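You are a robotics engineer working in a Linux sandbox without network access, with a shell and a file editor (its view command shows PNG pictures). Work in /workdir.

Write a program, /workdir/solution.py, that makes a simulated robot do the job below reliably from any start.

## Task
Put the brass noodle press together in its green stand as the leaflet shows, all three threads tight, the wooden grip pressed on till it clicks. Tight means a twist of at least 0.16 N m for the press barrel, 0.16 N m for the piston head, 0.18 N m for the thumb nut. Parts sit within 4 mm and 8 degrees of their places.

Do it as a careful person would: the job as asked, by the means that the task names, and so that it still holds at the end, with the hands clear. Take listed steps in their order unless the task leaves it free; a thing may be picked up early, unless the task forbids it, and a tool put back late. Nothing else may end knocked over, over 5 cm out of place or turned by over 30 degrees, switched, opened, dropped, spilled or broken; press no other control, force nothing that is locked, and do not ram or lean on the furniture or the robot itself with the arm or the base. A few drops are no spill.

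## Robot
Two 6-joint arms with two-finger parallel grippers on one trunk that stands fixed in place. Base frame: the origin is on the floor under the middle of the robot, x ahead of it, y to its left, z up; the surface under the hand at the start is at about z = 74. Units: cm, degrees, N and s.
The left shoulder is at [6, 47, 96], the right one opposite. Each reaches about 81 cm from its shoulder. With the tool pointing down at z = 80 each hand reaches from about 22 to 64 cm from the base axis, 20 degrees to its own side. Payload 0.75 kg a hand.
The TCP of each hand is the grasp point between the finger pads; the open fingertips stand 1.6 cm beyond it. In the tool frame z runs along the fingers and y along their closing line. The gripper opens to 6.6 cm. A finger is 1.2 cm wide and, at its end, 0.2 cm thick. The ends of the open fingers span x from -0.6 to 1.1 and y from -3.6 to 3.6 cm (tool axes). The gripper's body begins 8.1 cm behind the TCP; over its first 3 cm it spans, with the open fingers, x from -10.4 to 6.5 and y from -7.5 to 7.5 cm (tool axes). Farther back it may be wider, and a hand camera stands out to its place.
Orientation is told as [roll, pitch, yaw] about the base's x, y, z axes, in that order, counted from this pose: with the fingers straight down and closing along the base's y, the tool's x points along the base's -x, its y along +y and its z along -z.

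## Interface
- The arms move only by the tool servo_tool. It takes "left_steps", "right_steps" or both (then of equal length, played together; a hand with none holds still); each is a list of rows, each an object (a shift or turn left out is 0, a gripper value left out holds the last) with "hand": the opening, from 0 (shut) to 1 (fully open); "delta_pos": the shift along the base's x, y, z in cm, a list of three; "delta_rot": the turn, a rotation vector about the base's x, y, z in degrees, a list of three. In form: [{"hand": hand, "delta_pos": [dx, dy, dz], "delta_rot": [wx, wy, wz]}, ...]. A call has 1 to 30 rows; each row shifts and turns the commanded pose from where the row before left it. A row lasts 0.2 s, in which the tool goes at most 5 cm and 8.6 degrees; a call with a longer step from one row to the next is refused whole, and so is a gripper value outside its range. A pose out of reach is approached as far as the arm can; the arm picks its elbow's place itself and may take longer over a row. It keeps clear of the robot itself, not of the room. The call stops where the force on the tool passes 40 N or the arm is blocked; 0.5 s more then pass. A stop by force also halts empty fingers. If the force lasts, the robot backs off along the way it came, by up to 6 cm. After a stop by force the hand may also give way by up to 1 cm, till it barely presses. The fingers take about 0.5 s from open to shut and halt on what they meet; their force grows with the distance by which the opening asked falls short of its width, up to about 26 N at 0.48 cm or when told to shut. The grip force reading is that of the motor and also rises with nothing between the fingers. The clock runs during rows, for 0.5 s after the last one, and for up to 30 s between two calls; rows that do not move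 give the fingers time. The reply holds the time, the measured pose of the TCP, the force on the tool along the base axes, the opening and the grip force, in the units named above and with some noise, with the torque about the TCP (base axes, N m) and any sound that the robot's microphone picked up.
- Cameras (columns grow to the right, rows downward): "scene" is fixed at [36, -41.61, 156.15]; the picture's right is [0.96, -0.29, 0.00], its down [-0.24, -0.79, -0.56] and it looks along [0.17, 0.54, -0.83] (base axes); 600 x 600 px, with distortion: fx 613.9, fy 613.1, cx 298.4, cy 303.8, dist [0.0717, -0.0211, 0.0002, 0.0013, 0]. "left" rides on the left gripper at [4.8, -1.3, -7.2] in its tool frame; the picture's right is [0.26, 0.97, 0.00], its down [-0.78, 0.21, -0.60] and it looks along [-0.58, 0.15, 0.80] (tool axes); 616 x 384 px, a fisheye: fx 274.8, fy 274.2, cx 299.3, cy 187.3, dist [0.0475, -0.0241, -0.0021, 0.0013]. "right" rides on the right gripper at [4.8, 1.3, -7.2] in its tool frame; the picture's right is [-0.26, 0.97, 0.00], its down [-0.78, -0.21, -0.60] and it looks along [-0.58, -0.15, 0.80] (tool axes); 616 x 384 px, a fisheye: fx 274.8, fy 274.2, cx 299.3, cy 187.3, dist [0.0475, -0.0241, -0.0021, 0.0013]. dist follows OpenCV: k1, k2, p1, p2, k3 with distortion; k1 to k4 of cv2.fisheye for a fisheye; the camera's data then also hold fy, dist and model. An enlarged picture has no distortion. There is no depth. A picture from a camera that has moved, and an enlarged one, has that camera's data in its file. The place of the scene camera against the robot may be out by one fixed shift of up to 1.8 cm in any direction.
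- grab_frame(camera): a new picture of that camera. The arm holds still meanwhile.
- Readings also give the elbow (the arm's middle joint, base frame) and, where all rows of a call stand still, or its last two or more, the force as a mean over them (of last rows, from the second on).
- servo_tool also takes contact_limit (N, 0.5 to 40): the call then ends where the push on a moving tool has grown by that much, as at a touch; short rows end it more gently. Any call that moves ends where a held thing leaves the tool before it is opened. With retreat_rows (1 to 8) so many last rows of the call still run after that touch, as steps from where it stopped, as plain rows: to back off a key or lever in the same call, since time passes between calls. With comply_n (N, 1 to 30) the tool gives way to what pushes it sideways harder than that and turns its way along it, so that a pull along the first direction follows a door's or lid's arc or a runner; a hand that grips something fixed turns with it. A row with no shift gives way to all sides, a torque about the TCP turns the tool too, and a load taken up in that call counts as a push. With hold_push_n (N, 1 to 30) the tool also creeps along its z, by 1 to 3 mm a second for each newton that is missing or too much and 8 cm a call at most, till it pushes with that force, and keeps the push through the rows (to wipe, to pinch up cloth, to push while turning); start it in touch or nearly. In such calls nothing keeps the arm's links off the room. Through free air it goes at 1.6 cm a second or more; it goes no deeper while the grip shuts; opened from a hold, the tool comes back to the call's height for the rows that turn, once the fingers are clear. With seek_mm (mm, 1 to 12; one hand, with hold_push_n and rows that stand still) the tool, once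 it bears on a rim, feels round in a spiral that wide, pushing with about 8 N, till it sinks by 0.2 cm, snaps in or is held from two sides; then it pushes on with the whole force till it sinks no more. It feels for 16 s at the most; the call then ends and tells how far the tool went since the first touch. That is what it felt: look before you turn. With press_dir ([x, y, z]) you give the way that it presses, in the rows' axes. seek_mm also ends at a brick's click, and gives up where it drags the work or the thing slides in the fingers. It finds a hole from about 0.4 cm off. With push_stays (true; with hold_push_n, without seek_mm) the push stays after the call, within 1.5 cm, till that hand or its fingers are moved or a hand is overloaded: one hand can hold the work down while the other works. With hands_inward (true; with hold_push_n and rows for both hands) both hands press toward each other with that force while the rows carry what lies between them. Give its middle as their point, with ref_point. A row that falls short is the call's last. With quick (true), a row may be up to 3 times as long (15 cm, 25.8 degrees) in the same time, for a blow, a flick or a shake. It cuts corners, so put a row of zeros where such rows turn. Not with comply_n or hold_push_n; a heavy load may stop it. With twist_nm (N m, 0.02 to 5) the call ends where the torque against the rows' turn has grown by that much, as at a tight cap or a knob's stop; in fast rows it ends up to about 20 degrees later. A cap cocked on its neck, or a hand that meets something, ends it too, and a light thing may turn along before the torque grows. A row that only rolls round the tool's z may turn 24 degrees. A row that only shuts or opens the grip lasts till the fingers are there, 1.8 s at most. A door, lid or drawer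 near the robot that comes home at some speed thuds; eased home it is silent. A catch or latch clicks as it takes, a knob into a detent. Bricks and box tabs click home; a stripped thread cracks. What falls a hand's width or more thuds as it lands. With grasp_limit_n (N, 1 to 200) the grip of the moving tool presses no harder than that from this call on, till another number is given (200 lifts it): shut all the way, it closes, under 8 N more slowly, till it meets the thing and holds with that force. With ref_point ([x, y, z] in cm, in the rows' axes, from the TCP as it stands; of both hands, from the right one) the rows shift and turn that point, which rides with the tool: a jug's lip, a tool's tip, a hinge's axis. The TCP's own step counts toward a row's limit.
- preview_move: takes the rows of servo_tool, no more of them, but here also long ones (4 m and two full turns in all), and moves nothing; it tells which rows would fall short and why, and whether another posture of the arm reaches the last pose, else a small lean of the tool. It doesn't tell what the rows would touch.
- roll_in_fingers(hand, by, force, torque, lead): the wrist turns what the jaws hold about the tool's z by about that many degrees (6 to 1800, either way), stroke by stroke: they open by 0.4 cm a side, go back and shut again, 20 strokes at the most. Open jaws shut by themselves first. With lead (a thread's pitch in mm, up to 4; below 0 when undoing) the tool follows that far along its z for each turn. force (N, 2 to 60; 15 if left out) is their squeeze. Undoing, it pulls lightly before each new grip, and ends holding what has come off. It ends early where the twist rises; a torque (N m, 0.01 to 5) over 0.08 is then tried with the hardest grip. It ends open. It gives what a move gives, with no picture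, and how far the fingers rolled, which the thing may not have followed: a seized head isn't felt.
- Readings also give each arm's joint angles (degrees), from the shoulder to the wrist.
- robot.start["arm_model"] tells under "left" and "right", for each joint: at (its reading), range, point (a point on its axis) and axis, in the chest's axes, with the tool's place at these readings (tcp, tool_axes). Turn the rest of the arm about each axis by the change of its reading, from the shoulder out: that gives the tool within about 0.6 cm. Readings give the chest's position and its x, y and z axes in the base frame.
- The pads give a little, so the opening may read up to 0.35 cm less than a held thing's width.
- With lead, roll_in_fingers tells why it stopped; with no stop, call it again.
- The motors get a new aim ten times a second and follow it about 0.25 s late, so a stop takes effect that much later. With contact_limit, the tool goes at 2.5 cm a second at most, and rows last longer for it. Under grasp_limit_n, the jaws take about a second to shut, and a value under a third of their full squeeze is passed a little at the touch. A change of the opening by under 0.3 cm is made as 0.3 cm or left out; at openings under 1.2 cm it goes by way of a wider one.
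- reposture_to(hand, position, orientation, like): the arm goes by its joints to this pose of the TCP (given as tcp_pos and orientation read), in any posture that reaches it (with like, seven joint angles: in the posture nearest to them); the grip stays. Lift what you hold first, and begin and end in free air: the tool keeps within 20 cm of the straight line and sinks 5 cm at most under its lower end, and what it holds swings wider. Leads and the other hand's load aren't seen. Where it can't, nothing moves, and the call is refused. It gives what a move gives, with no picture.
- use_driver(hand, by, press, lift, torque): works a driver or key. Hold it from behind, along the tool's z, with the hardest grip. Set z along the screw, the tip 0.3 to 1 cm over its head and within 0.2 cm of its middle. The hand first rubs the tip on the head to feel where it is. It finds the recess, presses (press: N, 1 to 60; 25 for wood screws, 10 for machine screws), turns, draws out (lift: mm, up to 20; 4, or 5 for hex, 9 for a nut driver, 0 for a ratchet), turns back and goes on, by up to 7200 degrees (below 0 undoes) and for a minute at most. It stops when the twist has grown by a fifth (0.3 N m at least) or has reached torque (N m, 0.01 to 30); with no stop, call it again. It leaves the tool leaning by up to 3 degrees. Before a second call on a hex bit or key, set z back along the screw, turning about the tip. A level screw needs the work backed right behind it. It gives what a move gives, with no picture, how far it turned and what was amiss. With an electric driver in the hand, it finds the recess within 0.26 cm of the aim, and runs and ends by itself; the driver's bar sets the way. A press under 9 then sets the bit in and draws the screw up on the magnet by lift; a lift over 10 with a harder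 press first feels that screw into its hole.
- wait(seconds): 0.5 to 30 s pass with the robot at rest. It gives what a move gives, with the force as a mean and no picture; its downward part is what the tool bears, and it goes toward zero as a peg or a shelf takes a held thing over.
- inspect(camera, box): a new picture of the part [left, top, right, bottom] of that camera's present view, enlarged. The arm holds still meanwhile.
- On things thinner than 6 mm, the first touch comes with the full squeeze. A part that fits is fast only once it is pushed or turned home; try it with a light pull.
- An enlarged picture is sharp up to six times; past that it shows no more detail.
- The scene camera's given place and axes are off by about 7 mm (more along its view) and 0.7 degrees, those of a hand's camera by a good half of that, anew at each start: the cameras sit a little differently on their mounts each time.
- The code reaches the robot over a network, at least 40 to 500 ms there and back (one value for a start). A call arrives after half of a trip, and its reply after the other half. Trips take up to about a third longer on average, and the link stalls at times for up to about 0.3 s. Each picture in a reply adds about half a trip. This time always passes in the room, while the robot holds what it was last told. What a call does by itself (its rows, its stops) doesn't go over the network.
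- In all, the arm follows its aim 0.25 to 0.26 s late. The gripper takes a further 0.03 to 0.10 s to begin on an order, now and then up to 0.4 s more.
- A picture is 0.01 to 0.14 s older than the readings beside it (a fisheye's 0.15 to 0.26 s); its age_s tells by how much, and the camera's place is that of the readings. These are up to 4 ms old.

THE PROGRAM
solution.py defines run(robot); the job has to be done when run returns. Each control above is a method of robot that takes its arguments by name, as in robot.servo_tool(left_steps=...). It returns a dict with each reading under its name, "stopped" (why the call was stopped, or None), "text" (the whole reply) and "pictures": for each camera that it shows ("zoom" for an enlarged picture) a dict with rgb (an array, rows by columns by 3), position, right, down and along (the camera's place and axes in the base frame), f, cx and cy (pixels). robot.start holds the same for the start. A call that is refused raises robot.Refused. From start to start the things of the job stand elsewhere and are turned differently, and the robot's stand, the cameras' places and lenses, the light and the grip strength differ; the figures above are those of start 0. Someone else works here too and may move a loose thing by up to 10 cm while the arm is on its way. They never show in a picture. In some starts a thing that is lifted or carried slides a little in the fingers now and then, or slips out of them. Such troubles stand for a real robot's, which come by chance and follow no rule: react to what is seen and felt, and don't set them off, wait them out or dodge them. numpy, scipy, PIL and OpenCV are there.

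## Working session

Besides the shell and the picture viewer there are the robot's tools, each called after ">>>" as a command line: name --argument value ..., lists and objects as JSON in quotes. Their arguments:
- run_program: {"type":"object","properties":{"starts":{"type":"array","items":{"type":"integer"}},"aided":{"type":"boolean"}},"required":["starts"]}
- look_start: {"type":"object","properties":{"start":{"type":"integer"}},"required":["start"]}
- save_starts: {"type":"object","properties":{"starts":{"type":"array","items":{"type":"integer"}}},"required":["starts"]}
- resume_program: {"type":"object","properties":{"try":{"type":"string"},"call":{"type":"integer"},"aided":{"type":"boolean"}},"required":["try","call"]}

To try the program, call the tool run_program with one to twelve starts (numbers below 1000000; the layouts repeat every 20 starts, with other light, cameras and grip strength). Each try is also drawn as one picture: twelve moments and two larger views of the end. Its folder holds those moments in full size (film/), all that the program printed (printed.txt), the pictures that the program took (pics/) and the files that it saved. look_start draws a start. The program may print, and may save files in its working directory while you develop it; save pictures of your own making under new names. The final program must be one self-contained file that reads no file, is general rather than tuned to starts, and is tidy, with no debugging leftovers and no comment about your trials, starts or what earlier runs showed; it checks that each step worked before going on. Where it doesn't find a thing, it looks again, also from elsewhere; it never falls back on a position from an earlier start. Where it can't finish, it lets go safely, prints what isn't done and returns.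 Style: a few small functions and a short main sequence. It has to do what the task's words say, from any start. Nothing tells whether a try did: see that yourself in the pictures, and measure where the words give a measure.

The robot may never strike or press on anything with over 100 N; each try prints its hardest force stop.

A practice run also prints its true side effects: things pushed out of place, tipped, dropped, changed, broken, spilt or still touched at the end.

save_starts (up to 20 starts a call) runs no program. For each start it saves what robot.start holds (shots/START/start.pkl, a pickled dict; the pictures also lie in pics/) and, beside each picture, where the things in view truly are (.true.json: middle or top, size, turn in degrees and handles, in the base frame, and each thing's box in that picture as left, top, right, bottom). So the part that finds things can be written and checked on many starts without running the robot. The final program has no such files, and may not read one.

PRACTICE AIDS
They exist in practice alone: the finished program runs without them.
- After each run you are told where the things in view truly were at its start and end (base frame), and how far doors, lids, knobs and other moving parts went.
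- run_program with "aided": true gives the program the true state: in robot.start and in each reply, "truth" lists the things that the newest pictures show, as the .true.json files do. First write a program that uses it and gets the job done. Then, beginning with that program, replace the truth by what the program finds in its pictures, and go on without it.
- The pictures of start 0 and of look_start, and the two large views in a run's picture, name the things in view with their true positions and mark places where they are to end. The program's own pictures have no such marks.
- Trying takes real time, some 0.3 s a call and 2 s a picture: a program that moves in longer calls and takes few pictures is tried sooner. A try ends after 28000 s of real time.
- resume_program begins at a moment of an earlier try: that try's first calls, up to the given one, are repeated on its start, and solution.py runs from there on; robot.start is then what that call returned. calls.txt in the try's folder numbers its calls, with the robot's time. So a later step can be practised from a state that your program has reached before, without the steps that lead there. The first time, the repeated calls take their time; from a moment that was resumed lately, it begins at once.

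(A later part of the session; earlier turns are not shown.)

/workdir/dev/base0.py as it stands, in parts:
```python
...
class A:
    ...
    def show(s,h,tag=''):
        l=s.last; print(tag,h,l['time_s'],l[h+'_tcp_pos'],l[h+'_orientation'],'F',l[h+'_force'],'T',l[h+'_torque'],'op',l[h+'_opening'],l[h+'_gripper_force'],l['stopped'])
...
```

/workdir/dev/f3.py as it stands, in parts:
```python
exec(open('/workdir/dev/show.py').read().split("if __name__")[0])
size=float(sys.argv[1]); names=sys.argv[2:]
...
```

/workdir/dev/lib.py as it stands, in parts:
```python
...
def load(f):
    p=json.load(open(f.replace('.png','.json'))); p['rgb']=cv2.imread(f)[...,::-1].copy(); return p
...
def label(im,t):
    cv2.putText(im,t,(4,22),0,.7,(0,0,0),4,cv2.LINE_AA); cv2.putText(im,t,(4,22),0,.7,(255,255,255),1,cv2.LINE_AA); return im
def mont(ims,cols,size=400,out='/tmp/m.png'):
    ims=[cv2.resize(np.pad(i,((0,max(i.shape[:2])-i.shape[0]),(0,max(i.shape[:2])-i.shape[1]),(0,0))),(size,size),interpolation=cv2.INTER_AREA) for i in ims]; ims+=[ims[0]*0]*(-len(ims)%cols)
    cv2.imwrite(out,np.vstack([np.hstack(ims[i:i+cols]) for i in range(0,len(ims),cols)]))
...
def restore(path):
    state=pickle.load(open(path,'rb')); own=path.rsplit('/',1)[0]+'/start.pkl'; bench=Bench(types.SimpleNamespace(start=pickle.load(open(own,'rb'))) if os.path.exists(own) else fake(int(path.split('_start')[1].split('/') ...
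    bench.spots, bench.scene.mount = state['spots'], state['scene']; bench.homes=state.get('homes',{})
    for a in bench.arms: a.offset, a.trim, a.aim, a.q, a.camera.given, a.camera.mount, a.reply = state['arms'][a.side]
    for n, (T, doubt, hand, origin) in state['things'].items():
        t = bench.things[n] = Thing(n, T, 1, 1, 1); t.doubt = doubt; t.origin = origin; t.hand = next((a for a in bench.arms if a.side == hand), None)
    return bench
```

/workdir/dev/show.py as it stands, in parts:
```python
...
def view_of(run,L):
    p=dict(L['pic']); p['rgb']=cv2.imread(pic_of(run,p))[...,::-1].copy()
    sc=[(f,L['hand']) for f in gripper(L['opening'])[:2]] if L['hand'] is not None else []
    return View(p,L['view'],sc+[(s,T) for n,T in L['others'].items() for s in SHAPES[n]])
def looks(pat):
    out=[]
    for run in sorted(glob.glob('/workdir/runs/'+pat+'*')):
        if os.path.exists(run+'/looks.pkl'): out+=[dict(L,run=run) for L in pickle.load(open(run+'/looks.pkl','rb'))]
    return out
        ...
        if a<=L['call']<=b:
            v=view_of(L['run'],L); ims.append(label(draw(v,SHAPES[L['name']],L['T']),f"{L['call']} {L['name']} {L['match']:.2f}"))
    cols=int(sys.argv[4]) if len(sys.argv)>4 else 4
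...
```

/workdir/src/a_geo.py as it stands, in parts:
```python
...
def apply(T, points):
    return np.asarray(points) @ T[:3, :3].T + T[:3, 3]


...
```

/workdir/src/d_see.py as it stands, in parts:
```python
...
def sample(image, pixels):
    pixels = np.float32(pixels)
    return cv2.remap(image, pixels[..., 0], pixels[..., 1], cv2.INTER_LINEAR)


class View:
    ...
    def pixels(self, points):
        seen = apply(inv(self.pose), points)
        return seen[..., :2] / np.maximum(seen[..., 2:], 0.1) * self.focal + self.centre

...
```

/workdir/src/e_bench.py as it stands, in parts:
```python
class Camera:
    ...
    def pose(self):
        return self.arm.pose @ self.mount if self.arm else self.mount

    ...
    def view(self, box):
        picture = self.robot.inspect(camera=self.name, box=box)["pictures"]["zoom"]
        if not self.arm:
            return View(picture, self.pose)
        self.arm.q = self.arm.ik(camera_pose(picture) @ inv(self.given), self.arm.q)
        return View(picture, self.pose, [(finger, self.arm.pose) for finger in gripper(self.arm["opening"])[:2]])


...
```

View /tmp/m.png

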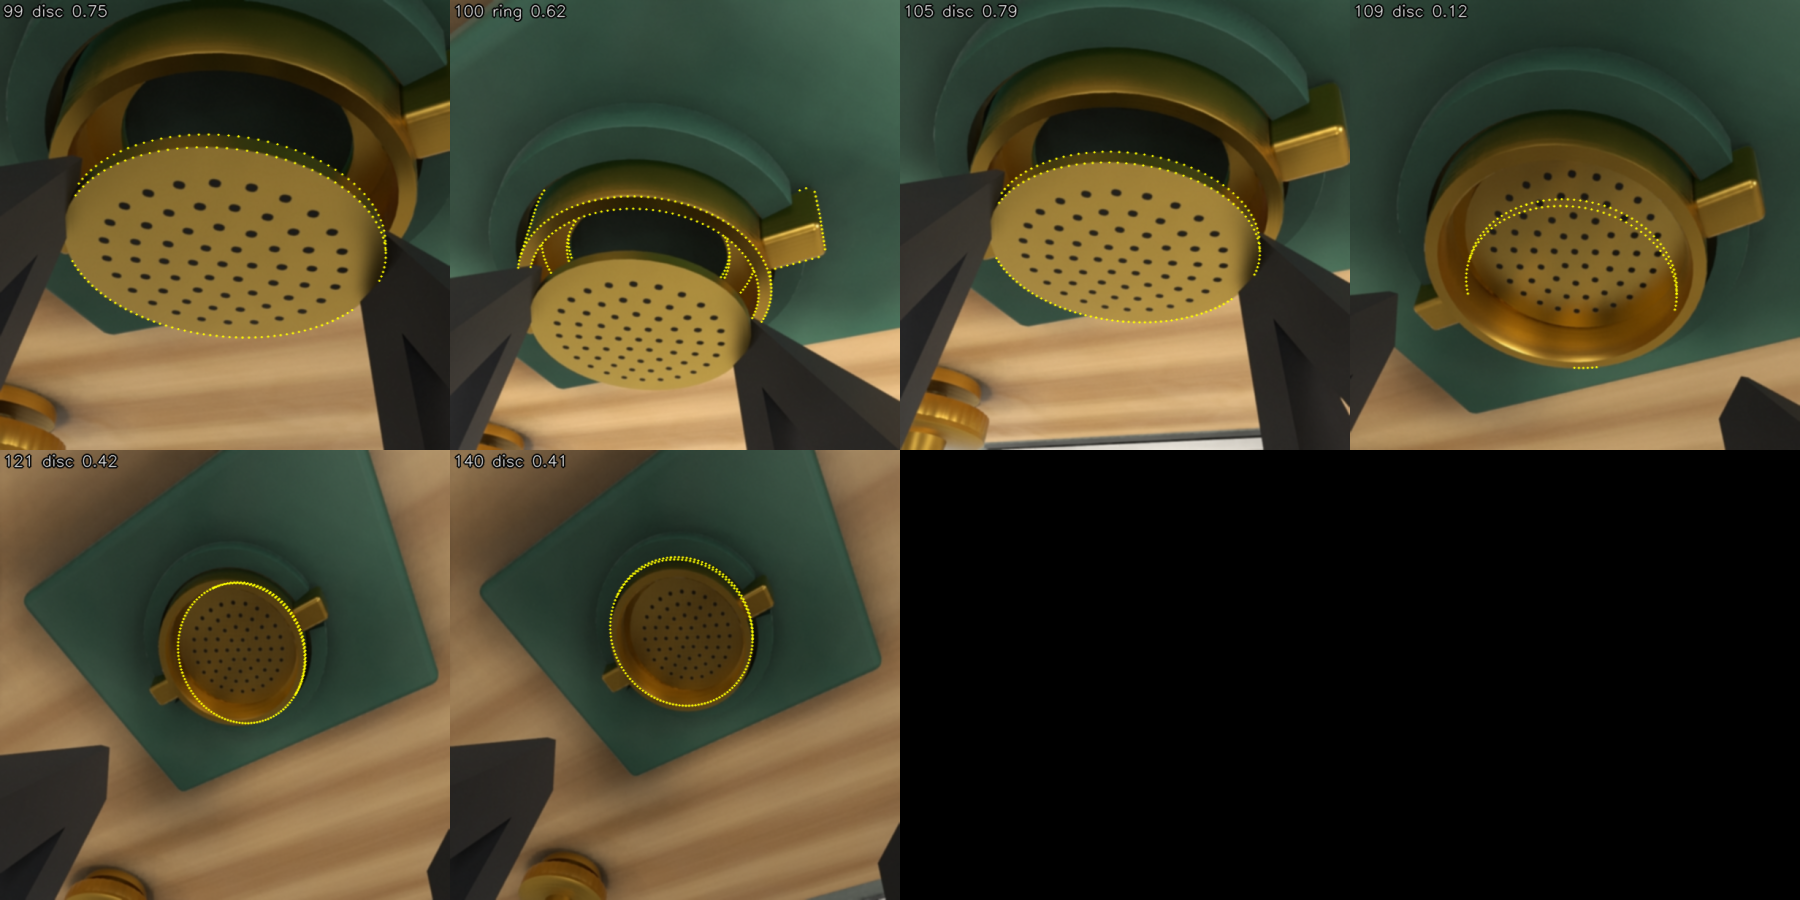

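```bash
cd /workdir; cat > /tmp/t3.py <<'E'
exec(open('/workdir/dev/show.py').read())
ims=[]; ax=np.arange(-3,3.001,0.02)
grid=np.dstack(np.meshgrid(ax,ax,0.21))
LL=[L for L in looks('0') if L['name']=='disc' and not L['held'] and 'ring' in L['others'] and norm(L['prior'][:2,3]-L['others']['ring'][:2,3])<0.5 and L['others']['ring'][2,3]>75.5]
for L in LL:
    try: v=view_of(L['run'],L)
    except Exception as e: print('x',L['run']); continue
    T=pose(apply(L['others']['ring'],(0,0,.3)))
    im=sample(v.image,v.pixels(apply(T,grid)))
    eye=v.pose[:3,3]-T[:3,3]
    tr=L['truth']
    print(L['run'][-12:],L['call'],round(L['match'],2),L['ok'],round(np.degrees(np.arctan2(norm(eye[:2]),eye[2]))),tr and (tr['centre'],tr['tilt']))
    ims.append(label(np.uint8(np.clip(im,0,255))[...,::-1].copy(),L['run'][-12:].replace('_start','s')+f" {L['call']}"))
mont(ims[-48:],8,240)
E
python3 /tmp/t3.py
```

```text
/031_start11 140 0.59 True 40 ([51.0, 4.0, 76.7], 0)
/033_start11 116 0.6 True 39 ([51.2, 4.1, 76.7], 0)
/033_start12 143 0.59 True 39 ([51.0, 4.1, 76.7], 0)
/033_start13 109 0.42 True 41 ([50.9, 3.9, 76.7], 0)
s/036_start0 107 0.55 True 43 ([51.0, 4.2, 76.7], 0)
/036_start14 127 0.65 True 41 ([51.0, 4.0, 76.7], 0)
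/036_start15 106 0.62 True 42 ([51.0, 4.1, 76.7], 0)
/036_start16 110 0.6 True 40 ([51.1, 4.2, 76.7], 0)
/036_start17 129 0.17 True 39 ([51.3, 3.9, 77.3], 17)
s/036_start2 129 0.47 True 36 ([51.1, 4.1, 76.7], 0)
s/036_start4 114 0.59 True 40 ([51.1, 4.1, 76.7], 0)
s/036_start7 129 0.67 True 42 ([51.1, 4.1, 76.7], 0)
s/037_start0 111 0.67 True 40 ([51.2, 4.0, 76.7], 0)
s/037_start1 106 0.62 True 41 ([51.0, 4.1, 76.7], 0)
/037_start16 112 0.55 True 40 ([51.0, 4.1, 76.7], 0)
/037_start17 114 0.54 True 39 ([51.2, 4.1, 76.7], 0)
/037_start19 118 0.42 True 38 ([50.8, 4.0, 76.7], 0)
s/037_start3 117 0.55 True 40 ([51.1, 4.0, 76.7], 0)
s/037_start4 107 0.26 False 41 ([51.2, 4.2, 77.3], 17)
s/037_start4 113 0.46 True 27 ([51.2, 4.2, 77.3], 17)
s/037_start4 120 0.37 True 43 ([51.2, 4.2, 77.3], 17)
s/037_start4 130 0.49 True 28 ([51.3, 4.3, 77.3], 17)
s/037_start4 156 0.42 True 43 ([51.4, 4.2, 77.3], 17)
s/037_start4 166 0.47 True 27 ([51.4, 4.2, 77.3], 17)
s/037_start4 174 0.42 True 43 ([51.4, 4.2, 77.3], 17)
s/037_start5 115 0.58 True 41 ([51.2, 4.0, 76.7], 0)
s/037_start7 125 0.72 True 41 ([51.1, 4.1, 76.7], 0)
s/037_start8 104 0.46 True 36 ([51.0, 4.1, 76.7], 0)
s/037_start9 142 0.51 True 38 ([51.1, 4.2, 76.7], 0)
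s/043_start4 9 0.75 True 26 ([51.2, 4.2, 77.3], 17)
s/043_start4 29 0.72 True 26 ([51.3, 4.2, 77.3], 17)
s/043_start4 49 0.71 True 26 ([51.3, 4.2, 77.3], 17)
s/043_start4 69 0.72 True 26 ([51.4, 4.2, 77.3], 17)
s/043_start4 90 0.73 True 26 ([51.4, 4.2, 77.3], 17)
s/043_start4 113 0.71 True 26 ([51.4, 4.2, 77.3], 17)
s/043_start4 134 0.73 True 25 ([51.4, 4.2, 77.3], 17)
s/043_start4 154 0.72 True 25 ([51.4, 4.2, 77.3], 17)
s/043_start4 174 0.71 True 26 ([51.4, 4.2, 77.3], 17)
s/043_start4 195 0.71 True 26 ([51.4, 4.2, 77.3], 17)
/044_start18 89 0.53 True 39 ([51.0, 4.1, 76.7], 0)
s/046_start4 7 0.76 True 26 ([51.2, 4.2, 77.3], 17)
s/046_start4 59 0.75 True 26 ([51.4, 4.3, 77.3], 17)
/049_start20 117 0.46 True 41 ([51.0, 4.1, 76.7], 0)
/049_start21 133 0.71 True 41 ([51.1, 4.0, 76.7], 0)
/049_start22 113 0.53 True 41 ([50.9, 3.9, 76.7], 0)
/049_start23 112 0.6 True 38 ([51.0, 4.0, 76.7], 0)
/049_start24 109 0.12 False 39 ([51.1, 4.1, 76.7], 0)
/049_start24 121 0.42 True 25 ([51.1, 4.1, 76.7], 0)
/049_start25 154 0.5 True 40 ([51.2, 4.2, 76.7], 0)
/049_start26 116 0.61 True 40 ([51.0, 4.2, 76.7], 0)
/049_start27 120 0.6 True 37 ([51.1, 4.0, 76.7], 0)
/049_start28 108 0.59 True 41 ([50.9, 4.0, 76.7], 0)
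/049_start29 116 0.49 True 36 ([51.0, 4.1, 76.7], 0)
/049_start30 106 0.41 True 39 ([50.9, 4.0, 76.7], 0)
/049_start31 153 0.5 True 41 ([51.1, 4.0, 76.7], 0)
```

View /tmp/m.png

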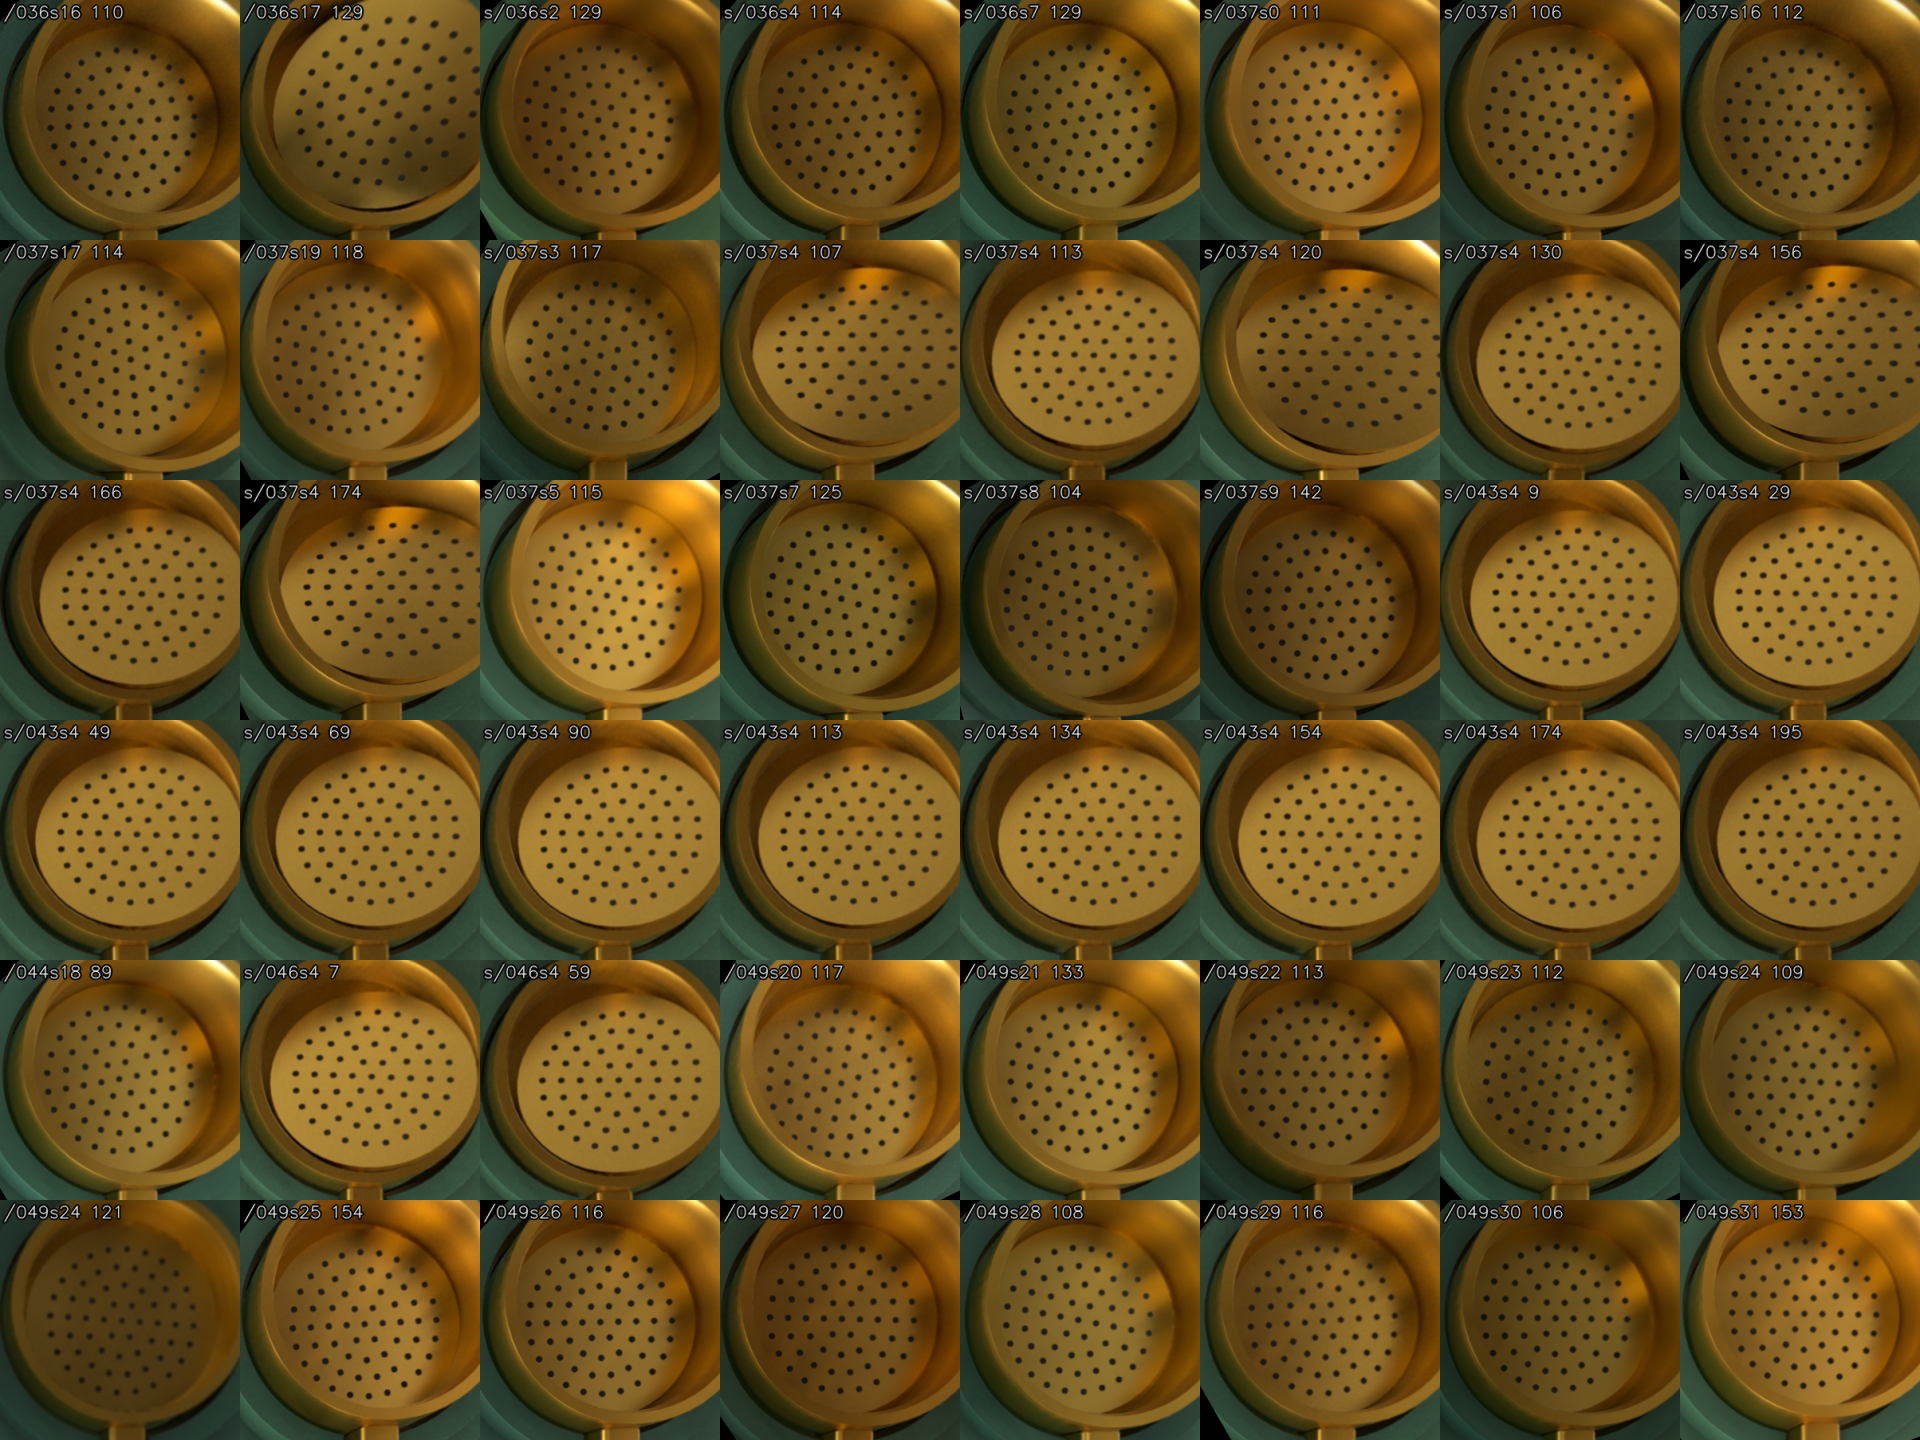

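```bash
cd /workdir; cat > /tmp/t3.py <<'E'
exec(open('/workdir/dev/show.py').read())
def holes(view,T):
    places = np.dstack(np.meshgrid(*[np.arange(-2.4, 2.41, 0.025)] * 2, 0.2))
    grey = sample(view.image, view.pixels(apply(T, places))).sum(2)
    dark = grey < 0.75 * cv2.morphologyEx(grey, cv2.MORPH_CLOSE, np.ones((13, 13)))
    _, _, stats, centres = cv2.connectedComponentsWithStats(np.uint8(dark))
    centres = (centres * 0.025 - 2.4)[(stats[:, 4] > 8) & (stats[:, 2:4].max(1) < 14)]
    centres = centres[norm(centres, axis=1) < 2.3]
    return len(centres), centres.mean(0), np.sort(norm(centres-centres.mean(0),axis=1))[[-1,-5,-20]]
LL=[L for L in looks('0') if L['name']=='disc' and not L['held'] and 'ring' in L['others'] and norm(L['prior'][:2,3]-L['others']['ring'][:2,3])<0.5 and L['others']['ring'][2,3]>75.5]
for L in LL:
    v=view_of(L['run'],L)
    T=pose(apply(L['others']['ring'],(0,0,.3)))
    eye=v.pose[:3,3]-T[:3,3]
    tr=L['truth']; n,c,r=holes(v,T)
    print(L['run'][-12:],L['call'],round(np.degrees(np.arctan2(norm(eye[:2]),eye[2]))),tr['tilt'],n,round(norm(c),2),r)
E
python3 /tmp/t3.py; grep -n "" runs/049_start21/notes.txt | sed -n '18,32p;235,290p' | cut -c1-220; python3 -c "
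import pickle,glob,numpy as np
for f in sorted(glob.glob('/workdir/runs/0[34]*/start.pkl')):
    s=pickle.load(open(f,'rb')); p=s['pictures'].get('scene')
    if p: print(f[14:-10],np.round(p['position']),np.round(p['along'],2),round(p['f']))
"
```

```text
/031_start11 140 40 0 61 0.23 [1.84 1.83 1.83]
/033_start11 116 39 0 61 0.16 [1.81 1.81 1.8 ]
/033_start12 143 39 0 62 0.1 [2.3  1.84 1.78]
/033_start13 109 41 0 61 0.18 [1.81 1.81 1.8 ]
s/036_start0 107 43 0 59 0.07 [1.87 1.85 1.76]
/036_start14 127 41 0 61 0.12 [1.81 1.81 1.8 ]
/036_start15 106 42 0 61 0.08 [1.82 1.82 1.82]
/036_start16 110 40 0 61 0.09 [1.82 1.81 1.81]
/036_start17 129 39 17 47 0.26 [2.17 1.93 1.66]
s/036_start2 129 36 0 61 0.04 [1.82 1.81 1.81]
s/036_start4 114 40 0 61 0.17 [1.81 1.81 1.81]
s/036_start7 129 42 0 61 0.06 [1.81 1.81 1.8 ]
s/037_start0 111 40 0 61 0.19 [1.81 1.81 1.81]
s/037_start1 106 41 0 61 0.04 [1.81 1.81 1.8 ]
/037_start16 112 40 0 61 0.1 [1.81 1.81 1.8 ]
/037_start17 114 39 0 61 0.28 [1.82 1.82 1.82]
/037_start19 118 38 0 61 0.29 [1.82 1.81 1.81]
s/037_start3 117 40 0 61 0.12 [1.82 1.82 1.81]
s/037_start4 107 41 17 53 0.4 [1.99 1.84 1.58]
s/037_start4 113 27 17 59 0.27 [2.31 1.88 1.64]
s/037_start4 120 43 17 49 0.32 [2.06 1.83 1.57]
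s/037_start4 130 28 17 56 0.32 [1.99 1.78 1.63]
s/037_start4 156 43 17 48 0.41 [2.08 1.71 1.49]
s/037_start4 166 27 17 55 0.39 [1.92 1.76 1.6 ]
s/037_start4 174 43 17 48 0.44 [2.08 1.7  1.48]
s/037_start5 115 41 0 61 0.22 [1.81 1.81 1.8 ]
s/037_start7 125 41 0 61 0.05 [1.82 1.82 1.81]
s/037_start8 104 36 0 62 0.02 [2.29 1.84 1.78]
s/037_start9 142 38 0 61 0.12 [1.81 1.81 1.81]
s/043_start4 9 26 17 60 0.3 [2.01 1.9  1.67]
s/043_start4 29 26 17 58 0.32 [2.02 1.85 1.65]
s/043_start4 49 26 17 56 0.3 [2.   1.79 1.63]
s/043_start4 69 26 17 56 0.3 [1.99 1.78 1.63]
s/043_start4 90 26 17 56 0.36 [2.   1.79 1.63]
s/043_start4 113 26 17 56 0.37 [2.   1.78 1.63]
s/043_start4 134 25 17 56 0.36 [1.99 1.79 1.63]
s/043_start4 154 25 17 56 0.35 [1.99 1.79 1.63]
s/043_start4 174 26 17 57 0.28 [2.44 1.86 1.65]
s/043_start4 195 26 17 56 0.33 [2.   1.79 1.63]
/044_start18 89 39 0 61 0.03 [1.81 1.81 1.81]
s/046_start4 7 26 17 61 0.32 [1.97 1.93 1.68]
s/046_start4 59 26 17 56 0.32 [2.01 1.78 1.62]
/049_start20 117 41 0 61 0.09 [1.82 1.81 1.81]
/049_start21 133 41 0 61 0.09 [1.81 1.81 1.81]
/049_start22 113 41 0 61 0.21 [1.81 1.81 1.81]
/049_start23 112 38 0 61 0.1 [1.82 1.81 1.81]
/049_start24 109 39 0 61 0.08 [1.81 1.81 1.81]
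/049_start24 121 25 0 61 0.05 [1.81 1.81 1.8 ]
/049_start25 154 40 0 62 0.14 [2.29 1.84 1.79]
/049_start26 116 40 0 61 0.05 [1.81 1.81 1.8 ]
/049_start27 120 37 0 61 0.06 [1.81 1.81 1.81]
/049_start28 108 41 0 61 0.04 [1.81 1.81 1.81]
/049_start29 116 36 0 61 0.08 [1.82 1.82 1.81]
/049_start30 106 39 0 61 0.12 [1.81 1.8  1.8 ]
/049_start31 153 41 0 61 0.2 [1.82 1.81 1.81]
18:   stand [ 0.07 -0.19 -0.17  0.    0.   -0.63]
19:survey ['', ''] call 34 t=None
20:   found ring (array([48.32, 19.76, 74.66]), 100)
21:   found disc (array([48.36, 30.8 , 75.68]), 1)
22:   found barrel (array([61.39, 23.74, 74.78]), 1)
23:   found head (array([ 62.07, -13.04,  74.84]), 1)
24:   found crank None
25:   found washer None
26:   found nut None
27:   found grip None
28:fit ['', 'ring'] call 43 t=None
29:locate ['', 'ring'] call 43 t=None
30:  look 46 left ring  True m=0.38 moved [-0.25  0.21  0.17 -0.08  0.12  0.33] sd [0.01 0.01 0.03] ERR [-0.03 -0.03 -0.07 -0.03  0.17  0.  ]
31:plan ['', 'ring'] call 46 t=None
32:   plan left heading -68 turn 180
235:  look 446 right crank held True m=0.64 moved [ 0.48  0.01 -0.01 -0.01  0.28  0.68] sd [0.01 0.01 0.01] ERR [-0.21  0.44  0.34  0.7   0.37  1.  ]
236:  look 447 right head  True m=0.57 moved [-0.08  0.01  0.06 -0.06 -0.05  0.02] sd [0.03 0.05 0.02] ERR [-0.1   0.34  0.3   0.    0.93  0.  ]
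237:    settle right calls 448-451 miss [0.09 0.02 0.1 ] rot [-0.96  0.4  -0.21]
238:  look 452 right crank held True m=0.66 moved [-0.07 -0.05  0.02  0.06 -0.07  0.12] sd [0.01 0.01 0.  ] ERR [-0.23  0.52  0.41  0.34  0.98  2.  ]
239:  look 453 right head  True m=0.58 moved [ 0.01  0.01 -0.01  0.03 -0.    0.01] sd [0.02 0.05 0.02] ERR [-0.09  0.35  0.29  0.    0.91  0.  ]
240:    settle right calls 454-455 miss [ 0.03 -0.01 -0.02] rot [-0.83  0.7  -0.21]
241:    lower right calls 456-461 miss [0.02 0.05 0.  ] F [-12.5  -8.9   1.2]
242:  look 462 right crank held True m=0.59 moved [-0.06 -0.05  0.03  0.01  0.11  0.11] sd [0.01 0.01 0.01] ERR [-0.1   0.38  0.41  0.22  0.76  2.  ]
243:   seated True
244:    grip right calls 463-463 3.76 -> 3.72 TRUE [51.2, 4.1, 94.7] yaw -90.0 tilt 0
245:  look 465 right crank  True m=0.62 moved [-0.04 -0.06  0.02 -0.56 -0.04  0.46] sd [0.02 0.01 0.01] ERR [-0.17  0.37  0.31  0.45  1.03  0.  ]
246:fit ['', 'washer'] call 465 t=None
247:locate ['', 'washer'] call 465 t=None
248:survey ['', '', False] call 465 t=None
249:   found washer None
250:survey ['', '', True] call 474 t=None
251:   found washer (array([58.05,  4.78, 75.55]), 32)
252:  look 494 left washer  False m=0.22 moved [-1.17 -0.45  0.23 -0.06 -0.68 -4.85] sd [0.16 0.63 0.32] ERR [ 9.73 28.25  0.1   0.   32.86  0.  ]
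253:locate TROUBLE the washer is not to be seen call 494
254:fit TROUBLE the washer is not to be seen call 494
255:let_go [''] call 494 t=None
256:    grip left calls 496-496 6.6 -> 6.57 TRUE [47.2, -24.0, 75.8] yaw -90.0 tilt 0
257:    grip right calls 497-497 5.220000000000001 -> 5.22 TRUE [47.2, -24.0, 75.8] yaw -90.0 tilt 0
258:    grip right calls 498-498 6.6 -> 6.6 TRUE [47.2, -24.0, 75.8] yaw -90.0 tilt 0
259:fit ['', 'washer'] call 498 t=1296.1
260:locate ['', 'washer'] call 498 t=1296.1
261:search_round ['', 'washer'] call 498 t=1296.1
262:   search True [73.22  2.29 75.76] tilt 46 dir -1 TRUE [47.2, -24.0, 75.8] yaw -90.0 tilt 0
263:  look 506 left washer  True m=0.30 moved [-0.14 -0.25  0.36  0.05  1.31  0.5 ] sd [0.23 0.65 0.06] ERR [25.79 26.41  0.64  0.   47.3   0.  ]
264:push_flat ['', 'washer'] call 508 t=None
265:    grip left calls 510-510 0 -> 0.0 TRUE [47.2, -24.0, 75.8] yaw -90.0 tilt 0
266:push_flat TROUBLE the left arm cannot reach [ 66.   6. 100.] call 510
267:fit TROUBLE the left arm cannot reach [ 66.   6. 100.] call 510
268:let_go [''] call 510 t=1327.3
269:    grip left calls 511-511 1.5 -> 1.5 TRUE [47.2, -24.0, 75.8] yaw -90.0 tilt 0
270:    grip left calls 513-513 6.6 -> 6.6 TRUE [47.2, -24.0, 75.8] yaw -90.0 tilt 0
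271:    grip right calls 514-514 6.6 -> 6.6 TRUE [47.2, -24.0, 75.8] yaw -90.0 tilt 0
272:fit ['', 'washer'] call 514 t=1339.0
273:locate ['', 'washer'] call 514 t=1339.0
274:search_round ['', 'washer'] call 514 t=1339.0
275:   search True [72.36  1.69 75.8 ] tilt 38 dir 3 TRUE [47.2, -24.0, 75.8] yaw -90.0 tilt 0
276:  look 522 left washer  False m=0.19 moved [ 2.04  3.11  0.52  0.18 -0.29 -5.96] sd [0.39 0.68 0.15] ERR [27.07 29.17  0.84  0.   37.8   0.  ]
277:survey ['', '', False] call 522 t=None
278:   found washer None
279:survey ['', '', True] call 531 t=None
280:   found washer (array([58.06,  4.77, 75.51]), 33)
281:  look 551 left washer  False m=0.22 moved [-1.26 -0.42  0.28  0.02 -0.77 -5.84] sd [0.16 0.61 0.32] ERR [ 9.65 28.27  0.11  0.   32.87  0.  ]
282:locate TROUBLE the washer is not to be seen call 551
283:fit TROUBLE the washer is not to be seen call 551
284:let_go [''] call 551 t=None
285:    grip left calls 553-553 6.6 -> 6.6 TRUE [47.2, -24.0, 75.8] yaw -90.0 tilt 0
286:    grip right calls 554-554 6.6 -> 6.6 TRUE [47.2, -24.0, 75.8] yaw -90.0 tilt 0
287:fit ['', 'washer'] call 554 t=1429.0
288:locate ['', 'washer'] call 554 t=1429.0
289:search_round ['', 'washer'] call 554 t=1429.0
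290:   search True [73.2   8.43 75.93] tilt 46 dir -1 TRUE [47.2, -24.0, 75.8] yaw -90.0 tilt 0
037_start0 [ 36. -42. 156.] [ 0.17  0.54 -0.83] 614
037_start1 [ 23.  51. 151.] [ 0.36 -0.52 -0.77] 663
037_start16 [ 10. -58. 173.] [ 0.34  0.56 -0.75] 802
037_start17 [ 30.  65. 139.] [ 0.25 -0.71 -0.65] 632
037_start18 [ 30. -53. 144.] [ 0.25  0.67 -0.7 ] 644
037_start19 [ 34.  68. 139.] [ 0.2  -0.74 -0.65] 630
037_start3 [ 31.  70. 133.] [ 0.23 -0.78 -0.59] 606
037_start4 [ 34.  59. 148.] [ 0.19 -0.64 -0.74] 627
037_start5 [ 25. -40. 154.] [ 0.29  0.54 -0.79] 612
037_start7 [ 34. -55. 143.] [ 0.18  0.7  -0.69] 623
037_start8 [ 13.  58. 137.] [ 0.49 -0.6  -0.63] 768
037_start9 [ 28. -57. 138.] [ 0.26  0.73 -0.63] 643
039_start1 [ 23.  51. 151.] [ 0.36 -0.52 -0.77] 663
039_start9 [ 28. -57. 138.] [ 0.26  0.73 -0.63] 643
049_start20 [  1.  55. 195.] [ 0.36 -0.42 -0.83] 802
049_start21 [ 13.  61. 135.] [ 0.44 -0.66 -0.61] 692
049_start22 [ -6. -53. 175.] [ 0.47  0.5  -0.73] 802
049_start23 [ 26. -16. 188.] [ 0.19  0.19 -0.96] 760
049_start24 [ 32. -41. 156.] [ 0.24  0.52 -0.82] 615
049_start25 [ 36. -49. 150.] [ 0.16  0.63 -0.76] 629
049_start26 [ 34.  -5. 170.] [ 0.18  0.08 -0.98] 590
049_start27 [ 21. -42. 150.] [ 0.33  0.57 -0.76] 613
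049_start28 [ 36.  54. 153.] [ 0.18 -0.58 -0.8 ] 615
049_start29 [ 27. -57. 138.] [ 0.27  0.73 -0.63] 648
049_start30 [ 22. -57. 185.] [ 0.23  0.52 -0.82] 802
049_start31 [ 33.  65. 145.] [ 0.21 -0.69 -0.7 ] 655
```

```bash
cd /workdir; sed -n '465,496p' runs/049_start21/calls.txt | cut -c1-150; ls runs/049_start21/pics | grep png | wc -l; cat > /tmp/t4.py <<'E'
exec(open('/workdir/dev/lib.py').read())
run='runs/049_start21'
log=pickle.load(open(run+'/log.pkl','rb'))
files=sorted(glob.glob(run+'/pics/*_zoom.png')); calls=[i for i,(n,k,o) in enumerate(log) if n=='inspect']
print(len(files),len(calls))
ims=[label(cv2.imread(f),f'{c} '+log[c][1]['camera']) for f,c in zip(files,calls) if 465<c<495]
s=pickle.load(open(run+'/start.pkl','rb')); ims.append(s['pictures']['scene']['rgb'][...,::-1].copy())
mont(ims,5,390)
print(restore(run+'/state_465_fit_crank.pkl').spots.round())
E
python3 /tmp/t4.py
```

```text
465 1225.0 s inspect
466 1230.6 s servo_tool
467 1230.8 s inspect
468 1231.0 s inspect
469 1231.3 s inspect
470 1231.6 s inspect
471 1231.9 s inspect
472 1232.2 s inspect
473 1232.5 s inspect
474 1232.8 s inspect
475 1238.4 s servo_tool
476 1238.6 s inspect
477 1241.6 s servo_tool
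478 1241.8 s inspect
479 1246.1 s servo_tool
480 1250.4 s servo_tool
481 1250.5 s inspect
482 1253.6 s servo_tool
483 1253.9 s inspect
484 1256.8 s servo_tool
485 1257.0 s inspect
486 1259.9 s servo_tool
487 1260.1 s inspect
488 1264.2 s servo_tool
489 1264.5 s inspect
490 1267.5 s servo_tool
491 1267.8 s inspect
492 1285.7 s servo_tool
493 1285.8 s inspect
494 1286.2 s inspect
495 1291.9 s servo_tool
496 1293.2 s servo_tool
161
158 158
[[ 69. -16.  74.]
 [ 64. -16.  74.]
 [ 58. -16.  74.]
 [ 52. -16.  74.]
 [ 46. -16.  74.]
 [ 69. -10.  74.]
 [ 64. -10.  74.]
 [ 58. -10.  74.]
 [ 52. -10.  74.]
 [ 46. -10.  74.]
 [ 69.  -4.  74.]
 [ 64.  -4.  74.]
 [ 58.  -4.  74.]
 [ 52.  -4.  74.]
 [ 46.  -4.  74.]
 [ 69.   2.  74.]
 [ 64.   2.  74.]
 [ 58.   2.  74.]
 [ 52.   2.  74.]
 [ 46.   2.  74.]
 [ 69.   8.  74.]
 [ 64.   8.  74.]
 [ 58.   8.  74.]
 [ 52.   8.  74.]
 [ 46.   8.  74.]
 [ 69.  14.  74.]
 [ 64.  14.  74.]
 [ 58.  14.  74.]
 [ 52.  14.  74.]
 [ 46.  14.  74.]
 [ 69.  20.  74.]
 [ 64.  20.  74.]
 [ 58.  20.  74.]
 [ 52.  20.  74.]
 [ 46.  20.  74.]
 [ 69.  26.  74.]
 [ 64.  26.  74.]
 [ 58.  26.  74.]
 [ 52.  26.  74.]
 [ 46.  26.  74.]
 [ 69.  32.  74.]
 [ 64.  32.  74.]
 [ 58.  32.  74.]
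 [ 52.  32.  74.]
 [ 46.  32.  74.]
 [ 69.  37.  74.]
 [ 64.  37.  74.]
 [ 58.  37.  74.]
 [ 52.  37.  74.]
 [ 46.  37.  74.]]
```

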